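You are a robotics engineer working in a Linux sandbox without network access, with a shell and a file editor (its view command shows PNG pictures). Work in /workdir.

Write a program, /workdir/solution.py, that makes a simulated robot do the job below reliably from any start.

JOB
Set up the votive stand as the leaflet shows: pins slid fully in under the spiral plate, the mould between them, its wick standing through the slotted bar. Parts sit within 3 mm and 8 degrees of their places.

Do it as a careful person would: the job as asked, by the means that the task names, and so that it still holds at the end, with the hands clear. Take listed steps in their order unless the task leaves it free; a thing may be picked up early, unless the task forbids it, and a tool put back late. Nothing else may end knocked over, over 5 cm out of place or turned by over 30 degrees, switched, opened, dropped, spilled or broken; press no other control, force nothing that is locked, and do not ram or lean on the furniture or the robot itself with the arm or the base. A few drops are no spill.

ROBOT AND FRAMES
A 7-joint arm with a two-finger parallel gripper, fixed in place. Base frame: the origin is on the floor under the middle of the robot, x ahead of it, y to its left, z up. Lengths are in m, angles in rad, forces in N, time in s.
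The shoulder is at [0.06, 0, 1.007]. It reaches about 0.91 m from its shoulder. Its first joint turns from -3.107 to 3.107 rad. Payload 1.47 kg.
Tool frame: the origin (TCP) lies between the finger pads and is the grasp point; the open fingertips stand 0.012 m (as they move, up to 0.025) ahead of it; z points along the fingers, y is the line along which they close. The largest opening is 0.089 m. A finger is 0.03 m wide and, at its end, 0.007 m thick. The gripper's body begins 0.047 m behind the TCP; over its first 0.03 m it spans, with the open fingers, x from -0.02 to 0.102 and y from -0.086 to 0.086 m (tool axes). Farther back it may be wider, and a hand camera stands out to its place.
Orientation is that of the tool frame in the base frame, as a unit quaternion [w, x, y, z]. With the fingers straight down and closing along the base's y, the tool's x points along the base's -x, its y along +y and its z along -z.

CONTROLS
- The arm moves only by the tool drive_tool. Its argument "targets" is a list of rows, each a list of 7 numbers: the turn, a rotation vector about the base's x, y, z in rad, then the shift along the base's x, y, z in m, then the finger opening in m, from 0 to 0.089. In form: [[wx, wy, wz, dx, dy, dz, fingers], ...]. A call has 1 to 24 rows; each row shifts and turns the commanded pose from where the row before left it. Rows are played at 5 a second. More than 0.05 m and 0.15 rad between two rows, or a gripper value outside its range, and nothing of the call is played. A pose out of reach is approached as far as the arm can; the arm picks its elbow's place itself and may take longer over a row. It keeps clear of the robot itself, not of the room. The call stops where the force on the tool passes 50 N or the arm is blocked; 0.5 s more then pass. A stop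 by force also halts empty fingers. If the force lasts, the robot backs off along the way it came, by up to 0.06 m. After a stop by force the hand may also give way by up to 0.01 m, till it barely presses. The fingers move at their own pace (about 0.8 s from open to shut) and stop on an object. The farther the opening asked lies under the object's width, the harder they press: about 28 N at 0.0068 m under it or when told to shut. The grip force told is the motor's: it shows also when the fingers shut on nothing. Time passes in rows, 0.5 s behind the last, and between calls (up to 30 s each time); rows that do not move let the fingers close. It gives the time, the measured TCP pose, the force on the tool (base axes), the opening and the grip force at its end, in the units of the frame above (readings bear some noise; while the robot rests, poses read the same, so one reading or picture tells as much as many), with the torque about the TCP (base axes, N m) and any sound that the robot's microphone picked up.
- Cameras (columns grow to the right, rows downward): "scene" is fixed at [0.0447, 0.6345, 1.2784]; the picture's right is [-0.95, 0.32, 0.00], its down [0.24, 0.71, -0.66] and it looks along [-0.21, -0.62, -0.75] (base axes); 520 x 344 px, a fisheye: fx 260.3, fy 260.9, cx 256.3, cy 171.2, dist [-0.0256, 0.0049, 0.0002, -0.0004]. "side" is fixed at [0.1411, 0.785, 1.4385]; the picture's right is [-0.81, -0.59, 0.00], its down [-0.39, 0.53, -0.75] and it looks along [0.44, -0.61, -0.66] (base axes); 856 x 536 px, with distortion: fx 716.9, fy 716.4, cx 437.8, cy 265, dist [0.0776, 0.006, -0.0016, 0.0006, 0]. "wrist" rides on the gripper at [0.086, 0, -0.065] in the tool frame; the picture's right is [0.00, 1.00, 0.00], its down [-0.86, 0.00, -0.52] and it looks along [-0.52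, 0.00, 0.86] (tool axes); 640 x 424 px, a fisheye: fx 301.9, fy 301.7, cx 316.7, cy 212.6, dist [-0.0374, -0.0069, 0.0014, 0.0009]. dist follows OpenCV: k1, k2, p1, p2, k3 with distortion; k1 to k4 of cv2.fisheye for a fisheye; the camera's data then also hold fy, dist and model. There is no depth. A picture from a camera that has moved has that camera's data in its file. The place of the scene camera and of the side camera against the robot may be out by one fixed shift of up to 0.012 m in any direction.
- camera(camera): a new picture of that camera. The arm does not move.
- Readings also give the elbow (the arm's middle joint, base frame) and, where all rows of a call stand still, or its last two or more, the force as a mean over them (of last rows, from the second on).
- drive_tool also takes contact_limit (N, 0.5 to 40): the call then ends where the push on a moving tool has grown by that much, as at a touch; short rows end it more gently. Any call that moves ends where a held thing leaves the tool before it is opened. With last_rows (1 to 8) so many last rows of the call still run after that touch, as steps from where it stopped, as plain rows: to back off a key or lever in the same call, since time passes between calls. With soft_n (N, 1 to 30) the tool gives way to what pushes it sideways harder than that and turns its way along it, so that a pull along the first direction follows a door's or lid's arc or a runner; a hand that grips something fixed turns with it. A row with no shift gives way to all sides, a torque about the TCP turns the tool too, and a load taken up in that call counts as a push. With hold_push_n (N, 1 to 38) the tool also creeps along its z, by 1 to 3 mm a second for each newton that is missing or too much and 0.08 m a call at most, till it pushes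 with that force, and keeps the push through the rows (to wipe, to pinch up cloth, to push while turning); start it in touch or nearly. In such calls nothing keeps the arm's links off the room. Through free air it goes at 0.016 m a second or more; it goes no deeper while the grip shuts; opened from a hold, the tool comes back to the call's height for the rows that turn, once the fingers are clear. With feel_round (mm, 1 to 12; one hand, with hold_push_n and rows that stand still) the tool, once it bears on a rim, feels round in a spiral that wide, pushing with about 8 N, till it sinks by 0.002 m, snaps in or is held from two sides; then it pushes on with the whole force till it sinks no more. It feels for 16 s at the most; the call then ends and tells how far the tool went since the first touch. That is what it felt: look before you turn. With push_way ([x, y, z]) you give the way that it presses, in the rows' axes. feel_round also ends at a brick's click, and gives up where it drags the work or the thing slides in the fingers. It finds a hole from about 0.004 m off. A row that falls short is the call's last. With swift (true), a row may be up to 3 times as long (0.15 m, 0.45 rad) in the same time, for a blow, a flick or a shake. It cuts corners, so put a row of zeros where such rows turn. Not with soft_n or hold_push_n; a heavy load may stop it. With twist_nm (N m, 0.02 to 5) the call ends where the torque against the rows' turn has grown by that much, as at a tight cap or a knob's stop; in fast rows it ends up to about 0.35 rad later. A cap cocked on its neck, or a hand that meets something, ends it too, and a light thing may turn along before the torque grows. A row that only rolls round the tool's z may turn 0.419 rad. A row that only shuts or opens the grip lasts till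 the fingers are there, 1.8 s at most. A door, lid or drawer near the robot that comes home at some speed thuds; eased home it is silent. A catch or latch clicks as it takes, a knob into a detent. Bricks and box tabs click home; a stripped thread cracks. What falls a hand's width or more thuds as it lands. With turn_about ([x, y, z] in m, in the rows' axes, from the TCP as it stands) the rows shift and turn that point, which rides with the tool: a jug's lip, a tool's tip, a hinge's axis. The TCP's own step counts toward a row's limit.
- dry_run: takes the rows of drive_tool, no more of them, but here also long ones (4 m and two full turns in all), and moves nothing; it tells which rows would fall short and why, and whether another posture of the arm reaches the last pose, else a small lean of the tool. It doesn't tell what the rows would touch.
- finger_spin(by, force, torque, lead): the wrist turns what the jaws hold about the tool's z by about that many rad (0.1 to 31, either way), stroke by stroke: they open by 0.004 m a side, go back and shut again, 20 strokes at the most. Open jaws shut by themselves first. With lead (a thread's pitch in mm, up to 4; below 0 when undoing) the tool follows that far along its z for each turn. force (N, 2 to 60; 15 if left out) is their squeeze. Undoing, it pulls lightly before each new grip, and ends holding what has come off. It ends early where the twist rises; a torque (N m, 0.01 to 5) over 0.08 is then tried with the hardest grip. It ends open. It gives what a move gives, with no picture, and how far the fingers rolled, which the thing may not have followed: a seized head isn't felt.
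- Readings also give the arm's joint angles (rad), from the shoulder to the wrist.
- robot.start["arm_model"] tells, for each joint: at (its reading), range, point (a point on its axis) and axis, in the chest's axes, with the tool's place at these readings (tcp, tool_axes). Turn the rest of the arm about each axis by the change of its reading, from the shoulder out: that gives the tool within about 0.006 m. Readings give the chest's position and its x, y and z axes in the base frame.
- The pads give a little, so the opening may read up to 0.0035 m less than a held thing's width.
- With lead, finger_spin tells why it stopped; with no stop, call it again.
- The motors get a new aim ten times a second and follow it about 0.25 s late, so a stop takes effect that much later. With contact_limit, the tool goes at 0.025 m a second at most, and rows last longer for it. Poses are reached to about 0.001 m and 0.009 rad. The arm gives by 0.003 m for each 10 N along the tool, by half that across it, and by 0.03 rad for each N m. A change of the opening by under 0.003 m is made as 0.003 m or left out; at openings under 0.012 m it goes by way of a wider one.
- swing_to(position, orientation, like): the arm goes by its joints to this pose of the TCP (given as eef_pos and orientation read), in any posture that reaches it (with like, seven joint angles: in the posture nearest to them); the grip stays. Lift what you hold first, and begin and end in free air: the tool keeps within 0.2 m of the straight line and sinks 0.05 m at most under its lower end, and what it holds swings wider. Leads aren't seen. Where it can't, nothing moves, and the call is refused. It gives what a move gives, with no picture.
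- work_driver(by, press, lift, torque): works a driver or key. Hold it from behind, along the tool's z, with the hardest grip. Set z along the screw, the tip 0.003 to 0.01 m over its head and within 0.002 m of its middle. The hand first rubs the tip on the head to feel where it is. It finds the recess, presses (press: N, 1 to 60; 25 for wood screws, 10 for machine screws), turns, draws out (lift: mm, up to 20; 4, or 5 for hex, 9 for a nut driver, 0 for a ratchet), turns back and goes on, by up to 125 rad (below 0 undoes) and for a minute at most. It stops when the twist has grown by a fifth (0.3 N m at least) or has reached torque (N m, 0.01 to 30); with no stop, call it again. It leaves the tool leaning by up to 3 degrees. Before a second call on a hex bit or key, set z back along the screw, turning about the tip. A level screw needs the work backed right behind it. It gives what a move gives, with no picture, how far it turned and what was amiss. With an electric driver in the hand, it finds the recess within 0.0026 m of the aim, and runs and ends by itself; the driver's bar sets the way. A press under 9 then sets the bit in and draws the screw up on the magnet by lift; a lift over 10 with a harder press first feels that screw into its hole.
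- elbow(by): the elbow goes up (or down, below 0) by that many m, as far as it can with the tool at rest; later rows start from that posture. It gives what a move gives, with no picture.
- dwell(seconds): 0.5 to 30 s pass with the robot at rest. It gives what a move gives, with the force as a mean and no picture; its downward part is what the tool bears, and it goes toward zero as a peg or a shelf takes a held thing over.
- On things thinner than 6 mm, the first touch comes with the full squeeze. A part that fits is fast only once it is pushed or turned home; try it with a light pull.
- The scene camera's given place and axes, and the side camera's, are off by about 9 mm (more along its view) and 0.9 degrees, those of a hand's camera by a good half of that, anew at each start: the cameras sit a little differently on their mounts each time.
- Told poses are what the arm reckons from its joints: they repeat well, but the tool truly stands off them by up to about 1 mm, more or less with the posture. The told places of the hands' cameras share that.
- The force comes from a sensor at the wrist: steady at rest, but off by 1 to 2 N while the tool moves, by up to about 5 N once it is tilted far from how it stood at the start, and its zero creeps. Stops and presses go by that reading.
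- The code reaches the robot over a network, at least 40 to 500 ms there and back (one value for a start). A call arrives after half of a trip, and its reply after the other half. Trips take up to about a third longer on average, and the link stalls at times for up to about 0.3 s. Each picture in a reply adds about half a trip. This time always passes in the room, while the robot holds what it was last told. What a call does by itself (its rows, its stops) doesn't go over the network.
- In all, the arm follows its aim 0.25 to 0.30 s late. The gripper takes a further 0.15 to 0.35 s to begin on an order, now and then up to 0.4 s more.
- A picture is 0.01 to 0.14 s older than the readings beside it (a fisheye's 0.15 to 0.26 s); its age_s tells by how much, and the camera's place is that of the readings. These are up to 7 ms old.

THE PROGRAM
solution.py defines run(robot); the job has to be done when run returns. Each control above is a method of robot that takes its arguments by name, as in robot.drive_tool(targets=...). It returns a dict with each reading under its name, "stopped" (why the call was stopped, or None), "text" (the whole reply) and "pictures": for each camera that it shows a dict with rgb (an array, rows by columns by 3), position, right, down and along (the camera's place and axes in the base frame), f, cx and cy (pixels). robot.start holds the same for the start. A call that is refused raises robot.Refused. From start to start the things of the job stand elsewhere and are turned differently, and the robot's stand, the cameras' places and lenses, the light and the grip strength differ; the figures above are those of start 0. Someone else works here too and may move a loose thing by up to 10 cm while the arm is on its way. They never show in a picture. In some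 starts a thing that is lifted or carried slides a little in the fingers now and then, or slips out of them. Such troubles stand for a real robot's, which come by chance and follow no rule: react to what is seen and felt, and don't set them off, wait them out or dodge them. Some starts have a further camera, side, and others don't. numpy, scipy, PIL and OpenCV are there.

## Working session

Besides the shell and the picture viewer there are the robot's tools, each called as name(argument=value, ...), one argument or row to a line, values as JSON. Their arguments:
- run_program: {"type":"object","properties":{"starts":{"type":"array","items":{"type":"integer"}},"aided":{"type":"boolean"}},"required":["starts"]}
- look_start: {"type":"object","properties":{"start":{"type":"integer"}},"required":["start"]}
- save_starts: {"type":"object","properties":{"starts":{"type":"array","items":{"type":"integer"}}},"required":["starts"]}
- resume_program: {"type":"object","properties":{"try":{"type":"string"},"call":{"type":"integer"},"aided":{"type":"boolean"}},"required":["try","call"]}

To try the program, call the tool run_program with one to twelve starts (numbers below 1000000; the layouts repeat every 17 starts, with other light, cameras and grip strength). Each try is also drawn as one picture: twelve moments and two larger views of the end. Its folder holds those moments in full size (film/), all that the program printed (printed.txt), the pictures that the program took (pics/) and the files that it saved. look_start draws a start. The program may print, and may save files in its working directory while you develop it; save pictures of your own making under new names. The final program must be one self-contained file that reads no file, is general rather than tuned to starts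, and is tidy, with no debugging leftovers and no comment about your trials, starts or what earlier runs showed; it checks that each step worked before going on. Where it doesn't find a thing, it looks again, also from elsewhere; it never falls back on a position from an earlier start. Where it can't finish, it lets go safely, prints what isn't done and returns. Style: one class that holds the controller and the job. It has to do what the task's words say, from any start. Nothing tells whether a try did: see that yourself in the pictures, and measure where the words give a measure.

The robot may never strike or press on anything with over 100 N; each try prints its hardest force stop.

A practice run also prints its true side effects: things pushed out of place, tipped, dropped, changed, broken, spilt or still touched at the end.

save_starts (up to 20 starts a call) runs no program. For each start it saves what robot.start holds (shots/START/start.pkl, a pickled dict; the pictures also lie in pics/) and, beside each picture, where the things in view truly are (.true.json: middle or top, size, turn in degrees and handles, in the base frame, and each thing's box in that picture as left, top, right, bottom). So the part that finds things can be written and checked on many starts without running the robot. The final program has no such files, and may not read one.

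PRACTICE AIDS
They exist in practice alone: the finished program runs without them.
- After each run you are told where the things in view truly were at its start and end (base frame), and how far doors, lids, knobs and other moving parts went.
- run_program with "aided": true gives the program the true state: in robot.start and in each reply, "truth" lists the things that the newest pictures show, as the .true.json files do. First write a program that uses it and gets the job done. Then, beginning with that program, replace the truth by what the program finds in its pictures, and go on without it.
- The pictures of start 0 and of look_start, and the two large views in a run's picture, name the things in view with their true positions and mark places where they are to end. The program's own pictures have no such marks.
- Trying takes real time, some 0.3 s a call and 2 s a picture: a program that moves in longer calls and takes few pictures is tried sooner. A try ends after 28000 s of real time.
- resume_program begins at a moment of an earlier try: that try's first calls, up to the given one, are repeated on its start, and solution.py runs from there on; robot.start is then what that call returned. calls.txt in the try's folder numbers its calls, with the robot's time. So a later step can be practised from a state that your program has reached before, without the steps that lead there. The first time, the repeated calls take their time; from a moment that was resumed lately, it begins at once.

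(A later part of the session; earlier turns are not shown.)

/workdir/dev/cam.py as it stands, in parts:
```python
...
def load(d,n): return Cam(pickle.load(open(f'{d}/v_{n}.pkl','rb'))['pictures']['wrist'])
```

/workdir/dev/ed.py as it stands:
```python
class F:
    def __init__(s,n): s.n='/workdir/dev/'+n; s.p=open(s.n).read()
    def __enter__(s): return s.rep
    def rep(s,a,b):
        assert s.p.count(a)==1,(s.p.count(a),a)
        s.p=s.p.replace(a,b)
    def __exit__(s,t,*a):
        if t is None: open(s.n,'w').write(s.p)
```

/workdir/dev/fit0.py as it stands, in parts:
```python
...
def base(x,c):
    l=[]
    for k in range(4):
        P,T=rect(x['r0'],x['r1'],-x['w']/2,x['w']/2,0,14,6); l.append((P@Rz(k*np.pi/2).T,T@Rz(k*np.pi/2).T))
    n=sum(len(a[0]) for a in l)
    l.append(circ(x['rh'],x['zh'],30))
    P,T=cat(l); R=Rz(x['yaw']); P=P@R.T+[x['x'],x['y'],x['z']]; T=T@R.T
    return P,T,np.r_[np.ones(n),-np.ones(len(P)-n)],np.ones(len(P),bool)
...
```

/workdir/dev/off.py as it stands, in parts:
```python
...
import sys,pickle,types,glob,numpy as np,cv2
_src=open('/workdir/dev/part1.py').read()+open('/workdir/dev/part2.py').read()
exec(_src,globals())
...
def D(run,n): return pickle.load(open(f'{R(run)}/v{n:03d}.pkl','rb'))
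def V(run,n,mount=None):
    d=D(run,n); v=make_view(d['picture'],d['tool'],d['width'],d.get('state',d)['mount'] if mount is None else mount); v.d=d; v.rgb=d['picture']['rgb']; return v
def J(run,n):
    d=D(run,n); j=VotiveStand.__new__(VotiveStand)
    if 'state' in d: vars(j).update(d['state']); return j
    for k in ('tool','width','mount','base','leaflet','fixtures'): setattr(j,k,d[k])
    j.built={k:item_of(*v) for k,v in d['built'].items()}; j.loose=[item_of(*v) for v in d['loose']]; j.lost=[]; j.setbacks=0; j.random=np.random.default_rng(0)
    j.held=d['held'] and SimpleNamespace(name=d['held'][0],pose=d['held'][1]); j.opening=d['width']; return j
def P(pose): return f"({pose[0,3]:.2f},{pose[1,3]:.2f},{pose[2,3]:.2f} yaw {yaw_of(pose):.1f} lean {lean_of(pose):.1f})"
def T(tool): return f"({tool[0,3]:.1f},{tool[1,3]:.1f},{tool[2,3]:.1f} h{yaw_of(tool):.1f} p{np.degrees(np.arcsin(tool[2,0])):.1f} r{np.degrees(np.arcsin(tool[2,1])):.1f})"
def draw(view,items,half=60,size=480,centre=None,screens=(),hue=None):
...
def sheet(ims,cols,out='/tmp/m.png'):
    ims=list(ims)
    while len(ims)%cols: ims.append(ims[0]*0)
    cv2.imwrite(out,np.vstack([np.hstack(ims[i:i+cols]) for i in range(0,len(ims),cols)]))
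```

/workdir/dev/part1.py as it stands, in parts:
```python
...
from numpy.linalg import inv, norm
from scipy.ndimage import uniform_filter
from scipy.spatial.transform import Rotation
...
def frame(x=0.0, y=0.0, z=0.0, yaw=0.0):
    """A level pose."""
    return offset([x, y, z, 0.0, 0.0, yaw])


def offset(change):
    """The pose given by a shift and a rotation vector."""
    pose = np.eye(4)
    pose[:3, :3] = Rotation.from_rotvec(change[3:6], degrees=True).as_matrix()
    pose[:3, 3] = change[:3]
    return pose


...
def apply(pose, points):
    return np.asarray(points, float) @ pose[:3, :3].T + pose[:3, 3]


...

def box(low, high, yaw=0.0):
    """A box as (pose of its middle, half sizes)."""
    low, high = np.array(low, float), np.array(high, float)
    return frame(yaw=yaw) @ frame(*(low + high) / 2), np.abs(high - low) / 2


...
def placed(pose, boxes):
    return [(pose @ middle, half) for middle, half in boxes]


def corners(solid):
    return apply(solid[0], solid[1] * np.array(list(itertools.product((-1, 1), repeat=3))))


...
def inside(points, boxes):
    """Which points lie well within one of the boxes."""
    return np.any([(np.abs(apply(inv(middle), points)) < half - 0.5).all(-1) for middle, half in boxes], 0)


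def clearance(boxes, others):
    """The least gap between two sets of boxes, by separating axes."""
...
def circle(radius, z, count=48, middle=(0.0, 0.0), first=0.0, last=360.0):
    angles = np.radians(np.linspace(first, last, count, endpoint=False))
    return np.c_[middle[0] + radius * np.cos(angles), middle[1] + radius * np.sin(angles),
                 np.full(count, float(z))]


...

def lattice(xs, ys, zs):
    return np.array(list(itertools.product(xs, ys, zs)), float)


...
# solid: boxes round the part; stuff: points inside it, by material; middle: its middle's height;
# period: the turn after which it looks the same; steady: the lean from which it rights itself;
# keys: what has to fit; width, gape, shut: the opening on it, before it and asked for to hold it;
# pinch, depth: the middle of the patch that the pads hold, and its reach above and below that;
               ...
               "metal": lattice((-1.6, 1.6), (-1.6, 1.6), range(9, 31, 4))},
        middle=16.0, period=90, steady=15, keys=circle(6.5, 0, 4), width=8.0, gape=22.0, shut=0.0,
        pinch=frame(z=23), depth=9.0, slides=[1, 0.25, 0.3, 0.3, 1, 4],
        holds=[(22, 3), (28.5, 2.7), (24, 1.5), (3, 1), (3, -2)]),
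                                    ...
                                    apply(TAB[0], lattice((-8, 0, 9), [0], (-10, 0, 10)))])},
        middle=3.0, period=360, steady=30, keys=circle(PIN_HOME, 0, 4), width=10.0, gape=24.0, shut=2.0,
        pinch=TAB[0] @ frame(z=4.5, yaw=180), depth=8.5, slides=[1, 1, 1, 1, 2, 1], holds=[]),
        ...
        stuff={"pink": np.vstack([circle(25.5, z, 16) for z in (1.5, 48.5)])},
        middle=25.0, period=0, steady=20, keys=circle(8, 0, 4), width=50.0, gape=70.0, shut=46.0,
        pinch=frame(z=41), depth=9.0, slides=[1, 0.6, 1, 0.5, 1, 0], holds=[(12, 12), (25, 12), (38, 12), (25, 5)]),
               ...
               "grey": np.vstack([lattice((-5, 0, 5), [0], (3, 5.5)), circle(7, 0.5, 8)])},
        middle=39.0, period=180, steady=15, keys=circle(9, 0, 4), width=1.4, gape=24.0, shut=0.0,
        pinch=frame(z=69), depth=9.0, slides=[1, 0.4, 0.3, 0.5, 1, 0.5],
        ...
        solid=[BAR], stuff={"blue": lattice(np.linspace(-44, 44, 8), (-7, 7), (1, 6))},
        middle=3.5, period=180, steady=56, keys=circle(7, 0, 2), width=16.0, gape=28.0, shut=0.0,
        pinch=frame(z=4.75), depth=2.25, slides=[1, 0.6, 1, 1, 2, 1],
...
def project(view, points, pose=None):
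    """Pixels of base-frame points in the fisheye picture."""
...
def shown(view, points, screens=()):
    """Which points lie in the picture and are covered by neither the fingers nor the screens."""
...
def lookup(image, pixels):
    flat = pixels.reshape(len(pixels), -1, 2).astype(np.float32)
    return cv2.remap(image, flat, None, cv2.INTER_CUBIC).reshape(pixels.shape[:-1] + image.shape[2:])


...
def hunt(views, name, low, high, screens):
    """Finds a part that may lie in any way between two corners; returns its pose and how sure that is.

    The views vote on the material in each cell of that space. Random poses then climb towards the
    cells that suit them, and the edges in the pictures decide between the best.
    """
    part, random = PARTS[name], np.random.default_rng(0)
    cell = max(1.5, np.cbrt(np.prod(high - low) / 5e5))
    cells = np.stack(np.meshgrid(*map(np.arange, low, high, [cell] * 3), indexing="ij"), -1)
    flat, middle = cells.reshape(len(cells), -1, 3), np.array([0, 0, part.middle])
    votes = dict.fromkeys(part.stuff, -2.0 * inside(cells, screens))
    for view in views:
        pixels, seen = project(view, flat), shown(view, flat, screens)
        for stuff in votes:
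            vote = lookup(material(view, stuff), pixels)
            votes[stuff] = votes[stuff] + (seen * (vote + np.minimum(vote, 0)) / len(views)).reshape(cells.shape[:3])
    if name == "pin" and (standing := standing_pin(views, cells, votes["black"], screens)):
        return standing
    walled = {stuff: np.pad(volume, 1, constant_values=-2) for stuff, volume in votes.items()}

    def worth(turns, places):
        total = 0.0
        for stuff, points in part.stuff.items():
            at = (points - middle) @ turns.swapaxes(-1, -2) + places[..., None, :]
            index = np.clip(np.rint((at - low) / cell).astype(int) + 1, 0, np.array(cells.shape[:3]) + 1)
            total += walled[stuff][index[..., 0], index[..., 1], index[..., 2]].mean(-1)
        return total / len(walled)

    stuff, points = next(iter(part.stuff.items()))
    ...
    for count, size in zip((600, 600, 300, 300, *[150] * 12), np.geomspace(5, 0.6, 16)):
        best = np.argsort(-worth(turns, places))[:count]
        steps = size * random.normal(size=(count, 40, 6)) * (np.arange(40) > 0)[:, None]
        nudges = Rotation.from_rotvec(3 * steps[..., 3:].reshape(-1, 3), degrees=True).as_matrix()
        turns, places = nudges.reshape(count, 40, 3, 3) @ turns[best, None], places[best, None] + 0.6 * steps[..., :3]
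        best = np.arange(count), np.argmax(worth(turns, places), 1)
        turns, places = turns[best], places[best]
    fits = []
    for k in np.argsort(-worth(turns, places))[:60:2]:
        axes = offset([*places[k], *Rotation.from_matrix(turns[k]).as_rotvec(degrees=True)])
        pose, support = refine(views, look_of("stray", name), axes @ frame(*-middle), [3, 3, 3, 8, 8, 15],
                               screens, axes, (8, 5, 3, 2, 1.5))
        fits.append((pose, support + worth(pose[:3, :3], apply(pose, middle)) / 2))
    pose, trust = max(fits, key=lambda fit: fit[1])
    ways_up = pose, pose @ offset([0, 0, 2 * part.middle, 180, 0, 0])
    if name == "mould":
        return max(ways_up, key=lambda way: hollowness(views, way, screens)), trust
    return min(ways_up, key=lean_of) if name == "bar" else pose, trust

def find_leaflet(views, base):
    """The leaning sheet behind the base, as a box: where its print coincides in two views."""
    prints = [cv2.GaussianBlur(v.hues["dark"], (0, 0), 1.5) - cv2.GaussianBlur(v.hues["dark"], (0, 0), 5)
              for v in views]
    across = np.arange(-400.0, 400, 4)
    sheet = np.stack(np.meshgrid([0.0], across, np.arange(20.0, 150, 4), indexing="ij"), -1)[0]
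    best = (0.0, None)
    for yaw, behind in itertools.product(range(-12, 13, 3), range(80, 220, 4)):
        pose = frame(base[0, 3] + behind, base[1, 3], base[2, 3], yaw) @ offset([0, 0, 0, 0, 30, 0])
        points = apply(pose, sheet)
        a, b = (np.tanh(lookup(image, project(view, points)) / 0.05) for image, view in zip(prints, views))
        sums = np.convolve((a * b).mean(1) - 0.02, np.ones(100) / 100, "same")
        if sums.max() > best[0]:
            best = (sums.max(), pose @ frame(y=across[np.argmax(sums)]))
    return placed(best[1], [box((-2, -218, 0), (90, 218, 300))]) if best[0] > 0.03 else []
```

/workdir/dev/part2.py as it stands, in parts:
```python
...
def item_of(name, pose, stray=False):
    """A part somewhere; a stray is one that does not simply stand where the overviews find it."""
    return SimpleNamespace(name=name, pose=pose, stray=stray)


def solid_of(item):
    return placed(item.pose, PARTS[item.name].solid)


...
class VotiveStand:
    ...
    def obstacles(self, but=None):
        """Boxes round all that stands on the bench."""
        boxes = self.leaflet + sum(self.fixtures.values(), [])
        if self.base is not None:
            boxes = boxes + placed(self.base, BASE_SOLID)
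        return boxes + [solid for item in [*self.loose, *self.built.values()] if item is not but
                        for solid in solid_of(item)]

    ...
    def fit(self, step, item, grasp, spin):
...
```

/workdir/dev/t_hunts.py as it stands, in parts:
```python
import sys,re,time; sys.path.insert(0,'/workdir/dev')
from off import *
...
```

```bash
cd /workdir && python3 dev/t_hunts.py pin '019*' > /tmp/pin0.txt; for n in plate mould wick; do python3 dev/t_hunts.py $n '018*,020*' > /tmp/${n}0.txt; done; cat > /tmp/e.py <<'EOF'
import sys; sys.path.insert(0,'/workdir/dev')
from ed import F
with F('part1.py') as rep:
    rep('from scipy.ndimage import uniform_filter','from scipy.ndimage import distance_transform_edt, uniform_filter')
    rep('''    The views vote on the material in each cell of that space. Random poses then climb towards the
    cells that suit them, and the edges in the pictures decide between the best.
''','''    The views vote on the material in each cell of that space. Random poses then climb towards the
    cells that suit them and rest on something, and the edges in the pictures decide between the best.
''')
    rep('''    votes = dict.fromkeys(part.stuff, -2.0 * inside(cells, screens))
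''','''    filled = inside(cells, screens)
    votes = dict.fromkeys(part.stuff, -2.0 * filled)
''')
    rep('''    def worth(turns, places):
        total = 0.0
        for stuff, points in part.stuff.items():
            at = (points - middle) @ turns.swapaxes(-1, -2) + places[..., None, :]
            index = np.clip(np.rint((at - low) / cell).astype(int) + 1, 0, np.array(cells.shape[:3]) + 1)
            total += walled[stuff][index[..., 0], index[..., 1], index[..., 2]].mean(-1)
        return total / len(walled)
''','''    gaps = np.pad(distance_transform_edt(~filled & (cells[..., 2] > low[2]), cell), 1, "edge")

    def worth(turns, places):
        total, gap = 0.0, 14.0
        for stuff, points in part.stuff.items():
            at = (points - middle) @ turns.swapaxes(-1, -2) + places[..., None, :]
            index = np.clip(np.rint((at - low) / cell).astype(int) + 1, 0, np.array(cells.shape[:3]) + 1)
            index = tuple(np.moveaxis(index, -1, 0))
            total, gap = total + walled[stuff][index].mean(-1), np.minimum(gap, gaps[index].min(-1))
        return total / len(walled) - np.maximum(gap - 4, 0) / 20
''')
    rep('''    for k in np.argsort(-worth(turns, places))[:60:2]:
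        axes = offset([*places[k], *Rotation.from_matrix(turns[k]).as_rotvec(degrees=True)])
''','''    for k, roll in zip(np.argsort(-worth(turns, places))[::2], [0] * 15 + list(range(-84, 85, 12))):
        axes = (offset([*places[k], *Rotation.from_matrix(turns[k]).as_rotvec(degrees=True)])
                @ offset([0, 0, 0, *(roll * np.array(part.spine))]))
''')
    rep('''# period: the turn after which it looks the same; steady: the lean from which it rights itself;
''','''# spine: its long axis, if it has one; period: the turn after which it looks the same;
# steady: the lean from which it rights itself;
''')
    rep('middle=16.0, period=90, steady=15, keys=circle(6.5, 0, 4), width=8.0, gape=22.0, shut=0.0,\n        pinch','middle=16.0, spine=(0, 0, 1), period=90, steady=15, keys=circle(6.5, 0, 4),\n        width=8.0, gape=22.0, shut=0.0, pinch')
    rep('middle=3.0, period=360,','middle=3.0, spine=(0, 0, 0), period=360,')
    rep('middle=25.0, period=0,','middle=25.0, spine=(0, 0, 1), period=0,')
    rep('middle=39.0, period=180,','middle=39.0, spine=(0, 0, 1), period=180,')
    rep('middle=3.5, period=180,','middle=3.5, spine=(1, 0, 0), period=180,')
EOF
python3 /tmp/e.py; python3 dev/t_hunts.py bar '018*,020*'; cp /tmp/hunts.pkl /tmp/hunts_bar.pkl; python3 dev/t_hunts.py pin '019*' > /tmp/pin1.txt; for n in plate mould wick; do python3 dev/t_hunts.py $n '018*,020*' > /tmp/${n}1.txt; done; for n in pin plate mould wick; do echo $n; paste /tmp/${n}0.txt <(cut -d' ' -f4- /tmp/${n}1.txt); done
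```

```text
(18, 16) 90 err [ 0.4 -0.2 -0.2] tilt 1/0 trust 1.20
(20, 4) 118 err [-0.3 -0.1  0.8] tilt 2/0 trust 1.26
(20, 5) 103 err [-4.1 -1.3  5.9] tilt 90/0 trust 0.93
(20, 5) 108 err [ 0.6 -0.7  8.8] tilt 46/0 trust 1.02
(20, 6) 133 err [-0.3  0.   1.2] tilt 1/0 trust 1.22
(20, 7) 100 err [-0.   0.   1.7] tilt 2/180 trust 1.28
(20, 7) 105 err [0.4 0.2 1.1] tilt 2/180 trust 1.24
(20, 7) 117 err [ 0.4 -0.4  1. ] tilt 0/180 trust 1.41
(20, 7) 126 err [0.  0.2 1. ] tilt 1/180 trust 1.33
(20, 7) 135 err [-0.1  0.4  0.9] tilt 1/180 trust 1.25
(20, 7) 144 err [ 0.  -0.3  0.9] tilt 1/180 trust 1.38
pin
(19, 0) 26 err [ 0.6 -0.   1.3] tilt 1/0 trust 0.98	err [ 0.6 -0.   1.3] tilt 1/0 trust 0.98
(19, 0) 49 err [-0.1  0.6  1.6] tilt 4/0 trust 0.85	err [-0.1  0.6  1.6] tilt 4/0 trust 0.85
(19, 0) 58 err [-0.3  0.1  1.5] tilt 1/0 trust 0.83	err [-0.3  0.1  1.5] tilt 1/0 trust 0.83
(19, 0) 76 err [0.5 0.1 1.5] tilt 2/0 trust 0.83	err [0.5 0.1 1.5] tilt 2/0 trust 0.83
(19, 1) 24 err [ 0.3 -0.3  1.1] tilt 97/96 trust 1.09	err [ 0.3 -0.3  1.1] tilt 97/96 trust 1.09
(19, 1) 31 err [ 0.5 -0.7  1.3] tilt 96/96 trust 0.90	err [ 0.5 -0.7  1.3] tilt 96/96 trust 0.90
(19, 1) 43 err [ 0.4 -0.3  1.7] tilt 1/0 trust 0.98	err [ 0.4 -0.3  1.7] tilt 1/0 trust 0.98
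(19, 1) 57 err [ 0.7 -0.   2.1] tilt 1/0 trust 0.74	err [ 0.7 -0.   2.1] tilt 1/0 trust 0.74
(19, 1) 75 err [ 0.8 -0.5  1.9] tilt 3/0 trust 0.85	err [ 0.8 -0.5  1.9] tilt 3/0 trust 0.85
(19, 2) 24 err [ 0.5 -0.9  1.2] tilt 1/0 trust 0.94	err [ 0.5 -0.9  1.2] tilt 1/0 trust 0.94
(19, 2) 42 err [ 0.2 -0.5  1.5] tilt 4/0 trust 0.77	err [ 0.2 -0.5  1.5] tilt 4/0 trust 0.77
(19, 2) 51 err [-0.6 -1.  -0.7] tilt 81/77 trust 0.80	err [-0.5 -0.9 -0.8] tilt 81/77 trust 0.80
(19, 2) 58 err [-0.3 -0.8  1.6] tilt 1/0 trust 0.96	err [-0.3 -0.8  1.6] tilt 1/0 trust 0.96
(19, 2) 80 err [0.2 0.  1.4] tilt 0/0 trust 0.96	err [0.2 0.  1.4] tilt 0/0 trust 0.96
(19, 2) 85 err [0.5 0.  1.5] tilt 1/0 trust 0.97	err [0.5 0.  1.5] tilt 1/0 trust 0.97
(19, 3) 24 err [-0.1 -0.4  0.1] tilt 81/81 trust 0.98	err [-0.2 -0.4  0.1] tilt 81/81 trust 0.98
(19, 3) 31 err [ 0.4 -0.2  1. ] tilt 1/0 trust 0.99	err [ 0.4 -0.2  1. ] tilt 1/0 trust 0.99
(19, 3) 54 err [ 0.5 -0.   1.3] tilt 0/0 trust 0.79	err [ 0.5 -0.   1.3] tilt 0/0 trust 0.79
(19, 3) 73 err [0.2 0.  1.4] tilt 1/0 trust 0.81	err [0.2 0.  1.4] tilt 1/0 trust 0.81
plate
(18, 13) 50 err [  2.7   6.7 -10.5] tilt 0/0 trust 1.35	err [  2.7   6.7 -10.5] tilt 0/0 trust 1.35
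(18, 15) 52 err [ -1.6   7.7 -10.5] tilt 0/0 trust 1.38	err [ -1.6   7.7 -10.5] tilt 0/0 trust 1.37
(20, 4) 65 err [  5.    6.6 -10.8] tilt 0/0 trust 1.36	err [  5.    6.6 -10.8] tilt 0/0 trust 1.36
(20, 5) 52 err [  4.1   7.4 -10.9] tilt 2/2 trust 1.34	err [  4.1   7.4 -10.9] tilt 2/2 trust 1.34
(20, 6) 54 err [-5.8  5.8 -9.8] tilt 5/5 trust 1.30	err [-5.8  5.8 -9.8] tilt 5/5 trust 1.31
(20, 7) 52 err [ 2.2 11.  -7.8] tilt 18/18 trust 1.25	err [ 2.2 11.  -7.8] tilt 18/18 trust 1.24
mould
(20, 4) 89 err [ 0.  -0.4 -0.6] tilt 0/0 trust 1.21	err [ 0.  -0.3 -0.6] tilt 0/0 trust 1.22
(20, 5) 74 err [-0.1 -0.1 -0.7] tilt 0/0 trust 1.17	err [-0.1 -0.1 -0.7] tilt 0/0 trust 1.15
(20, 6) 71 err [ 0.6 -0.9  0.6] tilt 90/90 trust 1.20	err [ 0.6 -0.9  0.6] tilt 90/90 trust 1.20
(20, 6) 83 err [ 0.1 -0.5 -0.1] tilt 91/90 trust 1.25	err [ 0.2 -0.5 -0. ] tilt 90/90 trust 1.22
(20, 6) 95 err [ 0.7 -0.   0.3] tilt 0/0 trust 1.38	err [ 0.7 -0.   0.3] tilt 0/0 trust 1.38
(20, 7) 70 err [-0.2  0.4 -0.8] tilt 0/0 trust 1.13	err [-0.2  0.4 -0.8] tilt 0/0 trust 1.20
wick
(20, 4) 105 err [ 0.4 -0.2 -0.1] tilt 0/0 trust 1.06	err [ 0.4 -0.2 -0.1] tilt 0/0 trust 1.06
(20, 5) 90 err [ 0.1  0.1 -0.1] tilt 0/0 trust 0.97	err [ 0.1  0.1 -0.1] tilt 0/0 trust 0.97
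(20, 6) 120 err [-0.2 -0.4 -0. ] tilt 0/0 trust 0.83	err [-0.2 -0.4 -0. ] tilt 0/0 trust 0.83
(20, 7) 87 err [ 0.1  0.3 -0.6] tilt 0/0 trust 0.73	err [ 0.1  0.3 -0.6] tilt 0/0 trust 0.73
```

```bash
cd /workdir && cat > /tmp/b.py <<'EOF'
import sys; sys.path.insert(0,'/workdir/dev')
from off import *
j=J((20,5),107)
L=j.leaflet[0]; print(np.round(corners(L)[[0,1,2,3]],1), P(L[0]))
bar=item_of('bar',frame(776,251,719.2,-94)); print(clearance(solid_of(bar),j.leaflet))
ims=[]
for n in (103,104,105,106,107,108,109):
    v=V((20,5),n); print(n,T(v.tool),np.round(v.pose[:3,3]))
    im=draw(v,[('stray bar',bar.pose)],70,350,screens=j.obstacles())
    c=project(v,bar.pose[:3,3][None])[0]; a,b=corners(L)[[0,2]]
    for p in project(v,np.linspace(a,b,100)): cv2.circle(im,tuple(np.round((p-c)*2.5+175).astype(int).tolist()),1,(0,0,255),-1)
    ims.append(im)
sheet(ims,4)
EOF
python3 /tmp/b.py
```

```text
[[771.6 162.5 719.6]
 [921.4 154.7 979.4]
 [794.4 597.9 719.6]
 [944.2 590.1 979.4]] (897.69,374.22,826.47 yaw -3.0 lean 30.0)
-7.5897124113501135
103 (647.7,242.0,895.0 h-129.9 p-0.2 r-0.1) [593. 176. 964.]
104 (682.3,257.2,860.8 h-59.7 p0.1 r0.4) [725. 184. 930.]
105 (689.3,274.2,861.2 h9.8 p-0.2 r-0.2) [773. 289. 931.]
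106 (679.6,309.1,894.8 h79.8 p0.1 r0.1) [694. 392. 964.]
107 (640.0,290.7,895.1 h150.1 p-0.1 r0.1) [566. 332. 964.]
108 (770.9,230.8,859.6 h77.3 p20.1 r-0.2) [783. 285. 954.]
109 (755.0,247.8,860.6 h7.1 p20.3 r-0.1) [809. 255. 955.]
```

View /tmp/m.png

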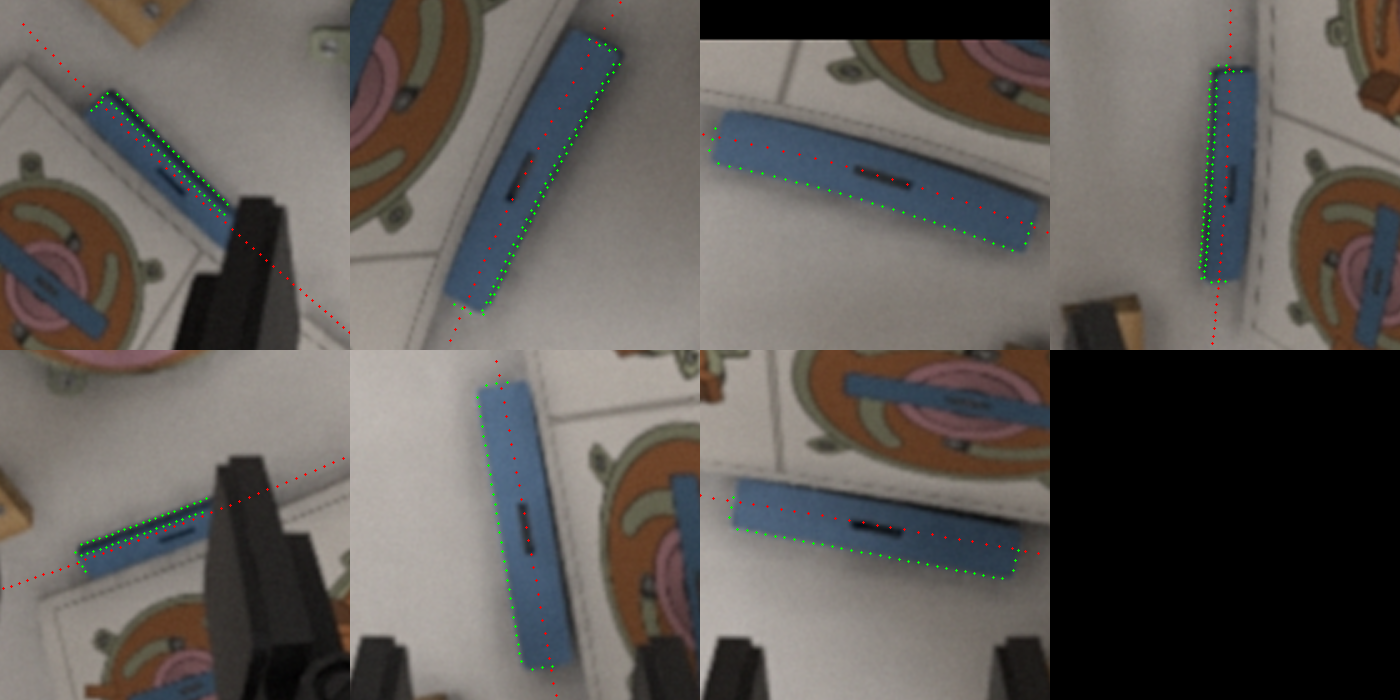

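```bash
cd /workdir && cat > /tmp/e.py <<'EOF'
import sys; sys.path.insert(0,'/workdir/dev')
from ed import F
with F('part1.py') as rep:
    rep('''    best = (0.0, None)
    for yaw, behind in itertools.product(range(-12, 13, 3), range(80, 220, 4)):
        pose = frame(base[0, 3] + behind, base[1, 3], base[2, 3], yaw) @ offset([0, 0, 0, 0, 30, 0])
''','''
    def agreement(guess):
        behind, yaw, lean = guess
        pose = frame(*(base[:3, 3] + [behind, 0, 0]), yaw) @ offset([0, 0, 0, 0, lean, 0])
''')
    rep('''        if sums.max() > best[0]:
            best = (sums.max(), pose @ frame(y=across[np.argmax(sums)]))
    return placed(best[1], [box((-2, -218, 0), (90, 218, 300))]) if best[0] > 0.03 else []
''','''        return sums.max(), guess, pose @ frame(y=across[np.argmax(sums)])

    guess = np.zeros(3)
    for steps in (lattice(range(80, 220, 4), range(-12, 13, 3), [30]), lattice(range(-6, 7), *[range(-2, 3)] * 2)):
        score, guess, pose = max(map(agreement, guess + steps), key=lambda fit: fit[0])
    return placed(pose, [box((-1, -218, 6), (90, 218, 300))]) if score > 0.03 else []
''')
EOF
python3 /tmp/e.py; cat > /tmp/b.py <<'EOF'
import sys,time; sys.path.insert(0,'/workdir/dev')
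from off import *
for run in [(20,4),(20,5),(20,6),(20,7),(19,0),(19,1),(19,2),(19,3),(18,11),(18,12),(18,13),(18,15),(18,16)]:
    j=J(run,20); vs=[V(run,n,j.mount) for n in (2,3)]
    t=time.time(); L=find_leaflet(vs,j.base)[0]
    Tr=[x for n in range(1,20) for x in D(run,n)['truth'] if 'votive stand leaflet'==x['name']][0]
    c=1000*np.array(Tr['centre'])
    print(run,P(L[0]),'true yaw',Tr['yaw']+90,'true middle in box frame new',np.round(apply(inv(L[0]),c)+[L[1][0],0,0],1),'old',np.round(apply(inv(j.leaflet[0][0]),c)+[46,0,0],1),Tr['size'],'%.1f'%(time.time()-t))
EOF
python3 /tmp/b.py
```

```text
(20, 4) (943.63,174.44,825.46 yaw -1.0 lean 32.0) true yaw -1.0 true middle in box frame new [18.6  2.2  9.7] old [25.8  4.5 12.3] [0.42, 0.188, 0.257] 0.9
(20, 5) (901.95,372.05,824.74 yaw -2.0 lean 32.0) true yaw -2.0 true middle in box frame new [17.8  6.3 10.1] old [23.2  4.1 11.7] [0.42, 0.188, 0.257] 0.9
(20, 6) (822.73,81.77,827.24 yaw 3.0 lean 31.0) true yaw 4.0 true middle in box frame new [19.9  7.2  8.8] old [23.7  3.2 11.5] [0.42, 0.188, 0.257] 0.9
(20, 7) (864.92,279.03,824.88 yaw -4.0 lean 32.0) true yaw -3.0 true middle in box frame new [16.6  8.6  9.2] old [23.2  6.9 11.6] [0.42, 0.188, 0.257] 0.9
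(19, 0) (834.08,284.43,824.76 yaw 2.0 lean 32.0) true yaw 2.0 true middle in box frame new [18.8  4.2 10.7] old [22.7  6.5 11.4] [0.42, 0.188, 0.257] 0.9
(19, 1) (836.09,301.98,825.16 yaw -3.0 lean 32.0) true yaw -3.0 true middle in box frame new [18.5  8.1 10.1] old [24.3  4.1 11.9] [0.42, 0.188, 0.257] 0.9
(19, 2) (887.12,224.65,824.75 yaw -1.0 lean 32.0) true yaw -1.0 true middle in box frame new [18.6  3.1 10.6] old [23.3  5.3 11.7] [0.42, 0.188, 0.257] 0.9
(19, 3) (848.86,145.56,825.50 yaw -2.0 lean 32.0) true yaw -3.0 true middle in box frame new [18.2  6.8  9.5] old [22.   8.3 10.1] [0.42, 0.188, 0.257] 0.9
(18, 11) (880.32,361.75,825.16 yaw 3.0 lean 32.0) true yaw 3.0 true middle in box frame new [17.2  5.3  9.3] old [22.1  5.4 10.6] [0.42, 0.188, 0.257] 1.1
(18, 12) (850.68,219.52,825.10 yaw 2.0 lean 32.0) true yaw 2.0 true middle in box frame new [18.5  4.1 10.1] old [22.7  2.5 11. ] [0.42, 0.188, 0.257] 1.0
(18, 13) (905.01,179.07,824.59 yaw -1.0 lean 32.0) true yaw -1.0 true middle in box frame new [16.1  3.6  9.2] old [23.3  5.9 11.9] [0.42, 0.188, 0.257] 0.9
(18, 15) (923.24,360.49,825.10 yaw 6.0 lean 32.0) true yaw 6.0 true middle in box frame new [17.2  2.5  9.3] old [21.3  2.8 10.2] [0.42, 0.188, 0.257] 0.9
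(18, 16) (883.75,45.06,824.86 yaw -3.0 lean 32.0) true yaw -4.0 true middle in box frame new [19.6  5.1 11.1] old [23.8  5.  11.9] [0.42, 0.188, 0.257] 0.9
```

```bash
cd /workdir && sed -i 's/range(-12, 13, 3), \[30\])/range(-12, 13, 3), [33])/' dev/part1.py && python3 /tmp/b.py
```

```text
(20, 4) (946.96,170.35,819.10 yaw -1.0 lean 35.0) true yaw -1.0 true middle in box frame new [11.7  6.3 11.6] old [25.8  4.5 12.3] [0.42, 0.188, 0.257] 0.9
(20, 5) (901.95,372.05,824.74 yaw -2.0 lean 32.0) true yaw -2.0 true middle in box frame new [17.8  6.3 10.1] old [23.2  4.1 11.7] [0.42, 0.188, 0.257] 0.9
(20, 6) (822.73,81.77,827.24 yaw 3.0 lean 31.0) true yaw 4.0 true middle in box frame new [19.9  7.2  8.8] old [23.7  3.2 11.5] [0.42, 0.188, 0.257] 0.9
(20, 7) (866.55,278.78,820.67 yaw -4.0 lean 34.0) true yaw -3.0 true middle in box frame new [12.6  8.8 10.8] old [23.2  6.9 11.6] [0.42, 0.188, 0.257] 0.8
(19, 0) (834.08,284.43,824.76 yaw 2.0 lean 32.0) true yaw 2.0 true middle in box frame new [18.8  4.2 10.7] old [22.7  6.5 11.4] [0.42, 0.188, 0.257] 0.9
(19, 1) (836.09,301.98,825.16 yaw -3.0 lean 32.0) true yaw -3.0 true middle in box frame new [18.5  8.1 10.1] old [24.3  4.1 11.9] [0.42, 0.188, 0.257] 0.9
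(19, 2) (890.51,224.56,818.39 yaw -1.0 lean 35.0) true yaw -1.0 true middle in box frame new [11.7  3.1 12.5] old [23.3  5.3 11.7] [0.42, 0.188, 0.257] 0.9
(19, 3) (848.86,145.56,825.50 yaw -2.0 lean 32.0) true yaw -3.0 true middle in box frame new [18.2  6.8  9.5] old [22.   8.3 10.1] [0.42, 0.188, 0.257] 0.8
(18, 11) (882.71,362.03,818.80 yaw 3.0 lean 35.0) true yaw 3.0 true middle in box frame new [11.2  5.1 11.6] old [22.1  5.4 10.6] [0.42, 0.188, 0.257] 0.9
(18, 12) (850.68,219.52,825.10 yaw 2.0 lean 32.0) true yaw 2.0 true middle in box frame new [18.5  4.1 10.1] old [22.7  2.5 11. ] [0.42, 0.188, 0.257] 0.9
(18, 13) (905.21,177.14,822.50 yaw 0.0 lean 33.0) true yaw -1.0 true middle in box frame new [14.7  5.9 10.4] old [23.3  5.9 11.9] [0.42, 0.188, 0.257] 0.9
(18, 15) (924.85,360.87,820.89 yaw 6.0 lean 34.0) true yaw 6.0 true middle in box frame new [13.2  2.3 10.9] old [21.3  2.8 10.2] [0.42, 0.188, 0.257] 0.9
(18, 16) (887.13,44.77,818.50 yaw -3.0 lean 35.0) true yaw -4.0 true middle in box frame new [12.7  5.2 13. ] old [23.8  5.  11.9] [0.42, 0.188, 0.257] 0.9
```

```bash
cd /workdir && cat > /tmp/e.py <<'EOF'
import sys; sys.path.insert(0,'/workdir/dev')
from ed import F
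with F('part1.py') as rep:
    rep('''        behind, yaw, lean = guess
        pose = frame(*(base[:3, 3] + [behind, 0, 0]), yaw) @ offset([0, 0, 0, 0, lean, 0])
''','''        pose = frame(*(base[:3, 3] + [guess[0], 0, 0]), guess[1]) @ offset([0, 0, 0, 0, 32, 0])
''')
    rep('''    guess = np.zeros(3)
    for steps in (lattice(range(80, 220, 4), range(-12, 13, 3), [33]), lattice(range(-6, 7), *[range(-2, 3)] * 2)):
''','''    guess = np.zeros(2)
    for steps in (lattice(range(80, 220, 4), range(-12, 13, 3)), lattice(range(-4, 5), np.arange(-2, 2.1, 0.5))):
''')
    rep('''def lattice(xs, ys, zs):
    return np.array(list(itertools.product(xs, ys, zs)), float)''','''def lattice(*ticks):
    return np.array(list(itertools.product(*ticks)), float)''')
    rep('''    return apply(solid[0], solid[1] * np.array(list(itertools.product((-1, 1), repeat=3))))''','''    return apply(solid[0], lattice(*zip(-solid[1], solid[1])))''')
    rep('''def lattice(*ticks):
    return np.array(list(itertools.product(*ticks)), float)


''','')
    rep('''def box(low, high, yaw=0.0):''','''def lattice(*ticks):
    return np.array(list(itertools.product(*ticks)), float)


def box(low, high, yaw=0.0):''')
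EOF
python3 /tmp/e.py; python3 /tmp/b.py | cut -c1-120; cat > /tmp/c.py <<'EOF'
import sys,time; sys.path.insert(0,'/workdir/dev')
from off import *
j=J((20,5),107); j.leaflet=find_leaflet([V((20,5),n,j.mount) for n in (2,3)],j.base)
bar=item_of('bar',frame(776,251,719.2,-94)); print(clearance(solid_of(bar),j.leaflet))
H=pickle.load(open('/tmp/hunts_bar.pkl','rb'))
for k,(ns,lo,hi) in enumerate(((range(103,108),[558.0, 157.0, 719.0],[788.0, 387.0, 831.0]),((108,109),[660.0, 135.0, 719.0], [890.0, 365.0, 831.0]))):
    pose,t=hunt([V((20,5),n) for n in ns],'bar',np.array(lo),np.array(hi),j.obstacles()); print(P(pose),t); H[2+k]=((20,5),ns,pose)
for run,ns,pose in H:
    out=[]
    for n in ns:
        v=V(run,n); mouth=apply(pose,lattice(np.arange(-6,6.1,2),np.arange(-5,5.1,.5),[7])); rim=apply(pose,lattice((-24,-20,-16,16,20,24),np.arange(-5,5.1,.5),[7]))
        if shown(v,mouth).all() and shown(v,rim).all():
            out.append([round(float(10*(1-lookup(v.hues[h],project(v,mouth)).mean()/lookup(v.hues[h],project(v,rim)).mean())),1) for h in ('blue','dark')])
    print(run,out)
EOF
python3 /tmp/c.py
```

```text
(20, 4) (942.82,171.48,825.46 yaw -0.5 lean 32.0) true yaw -1.0 true middle in box frame new [19.3  5.4 10.2] old [25.8 
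(20, 5) (901.95,372.05,824.74 yaw -2.0 lean 32.0) true yaw -2.0 true middle in box frame new [17.8  6.3 10.1] old [23.2 
(20, 6) (822.62,82.96,825.18 yaw 3.5 lean 32.0) true yaw 4.0 true middle in box frame new [18.8  6.1 10.2] old [23.7  3.
(20, 7) (864.09,280.06,824.88 yaw -3.5 lean 32.0) true yaw -3.0 true middle in box frame new [17.5  7.8  9.8] old [23.2 
(19, 0) (834.08,284.43,824.76 yaw 2.0 lean 32.0) true yaw 2.0 true middle in box frame new [18.8  4.2 10.7] old [22.7  6
(19, 1) (836.07,303.02,825.16 yaw -2.5 lean 32.0) true yaw -3.0 true middle in box frame new [18.6  7.2 10.1] old [24.3 
(19, 2) (887.12,224.65,824.75 yaw -1.0 lean 32.0) true yaw -1.0 true middle in box frame new [18.6  3.1 10.6] old [23.3 
(19, 3) (848.95,144.55,825.50 yaw -2.5 lean 32.0) true yaw -3.0 true middle in box frame new [18.1  7.7  9.4] old [22.  
(18, 11) (879.68,364.73,825.16 yaw 2.5 lean 32.0) true yaw 3.0 true middle in box frame new [17.6  2.1  9.5] old [22.1  
(18, 12) (850.68,219.52,825.10 yaw 2.0 lean 32.0) true yaw 2.0 true middle in box frame new [18.5  4.1 10.1] old [22.7  
(18, 13) (904.16,176.10,824.59 yaw -0.5 lean 32.0) true yaw -1.0 true middle in box frame new [16.8  6.7  9.7] old [23.3
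(18, 15) (923.24,360.49,825.10 yaw 6.0 lean 32.0) true yaw 6.0 true middle in box frame new [17.2  2.5  9.3] old [21.3  
(18, 16) (883.75,45.06,824.86 yaw -3.0 lean 32.0) true yaw -4.0 true middle in box frame new [19.6  5.1 11.1] old [23.8 
-4.0396941316205925
(776.53,250.18,718.55 yaw 86.3 lean 6.9) 1.0278494521225645
(778.56,250.76,726.04 yaw -94.2 lean 42.7) 1.2465496043064253
(18, 16) [[8.5, 3.7], [8.2, 4.5], [9.8, 5.0], [5.3, 2.2], [10.2, 4.0]]
(20, 4) [[2.4, 2.0], [2.3, 1.4], [2.1, 1.6], [2.3, 2.1], [2.1, 1.8]]
(20, 5) [[1.4, 1.7], [2.5, 1.3], [2.7, 1.4], [2.0, 1.3]]
(20, 5) [[2.5, 1.4], [1.8, 1.7]]
(20, 6) [[2.4, 1.8], [3.0, 2.2], [3.0, 2.0], [2.4, 1.7], [2.1, 1.8]]
(20, 7) [[2.8, 2.9], [3.5, 2.1], [3.9, 2.5]]
(20, 7) [[3.8, 2.4], [3.8, 3.3], [3.4, 1.9], [2.8, 1.8], [2.9, 2.5]]
(20, 7) [[3.6, 2.4], [3.2, 2.1], [3.7, 2.1], [3.5, 3.2], [3.5, 2.7]]
(20, 7) [[2.9, 2.9], [3.3, 2.5], [3.3, 2.6], [3.8, 3.3], [3.4, 1.7]]
(20, 7) [[3.0, 2.3], [2.9, 2.0], [3.8, 2.1], [3.6, 3.3], [3.4, 2.2]]
(20, 7) [[3.4, 3.1], [3.4, 1.6], [3.6, 2.5], [3.7, 3.3], [3.6, 2.0]]
```

```bash
cd /workdir && cat > /tmp/c.py <<'EOF'
import sys,time; sys.path.insert(0,'/workdir/dev')
from off import *
H=pickle.load(open('/tmp/hunts_bar.pkl','rb')); ims=[]
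for k in (1,4,7,8,10):
    run,ns,pose=H[k]
    for n in ns:
        v=V(run,n); g=apply(pose,lattice(np.arange(-10,10,.1),np.arange(-14,14,.1),[7])[:,[1,0,2]]).reshape(200,280,3)
        ims.append(np.clip(lookup(v.rgb[:,:,::-1].astype(np.float32),project(v,g))*1.4,0,255).astype(np.uint8))
sheet(ims,5)
EOF
python3 /tmp/c.py
```

```text
(no output)
```

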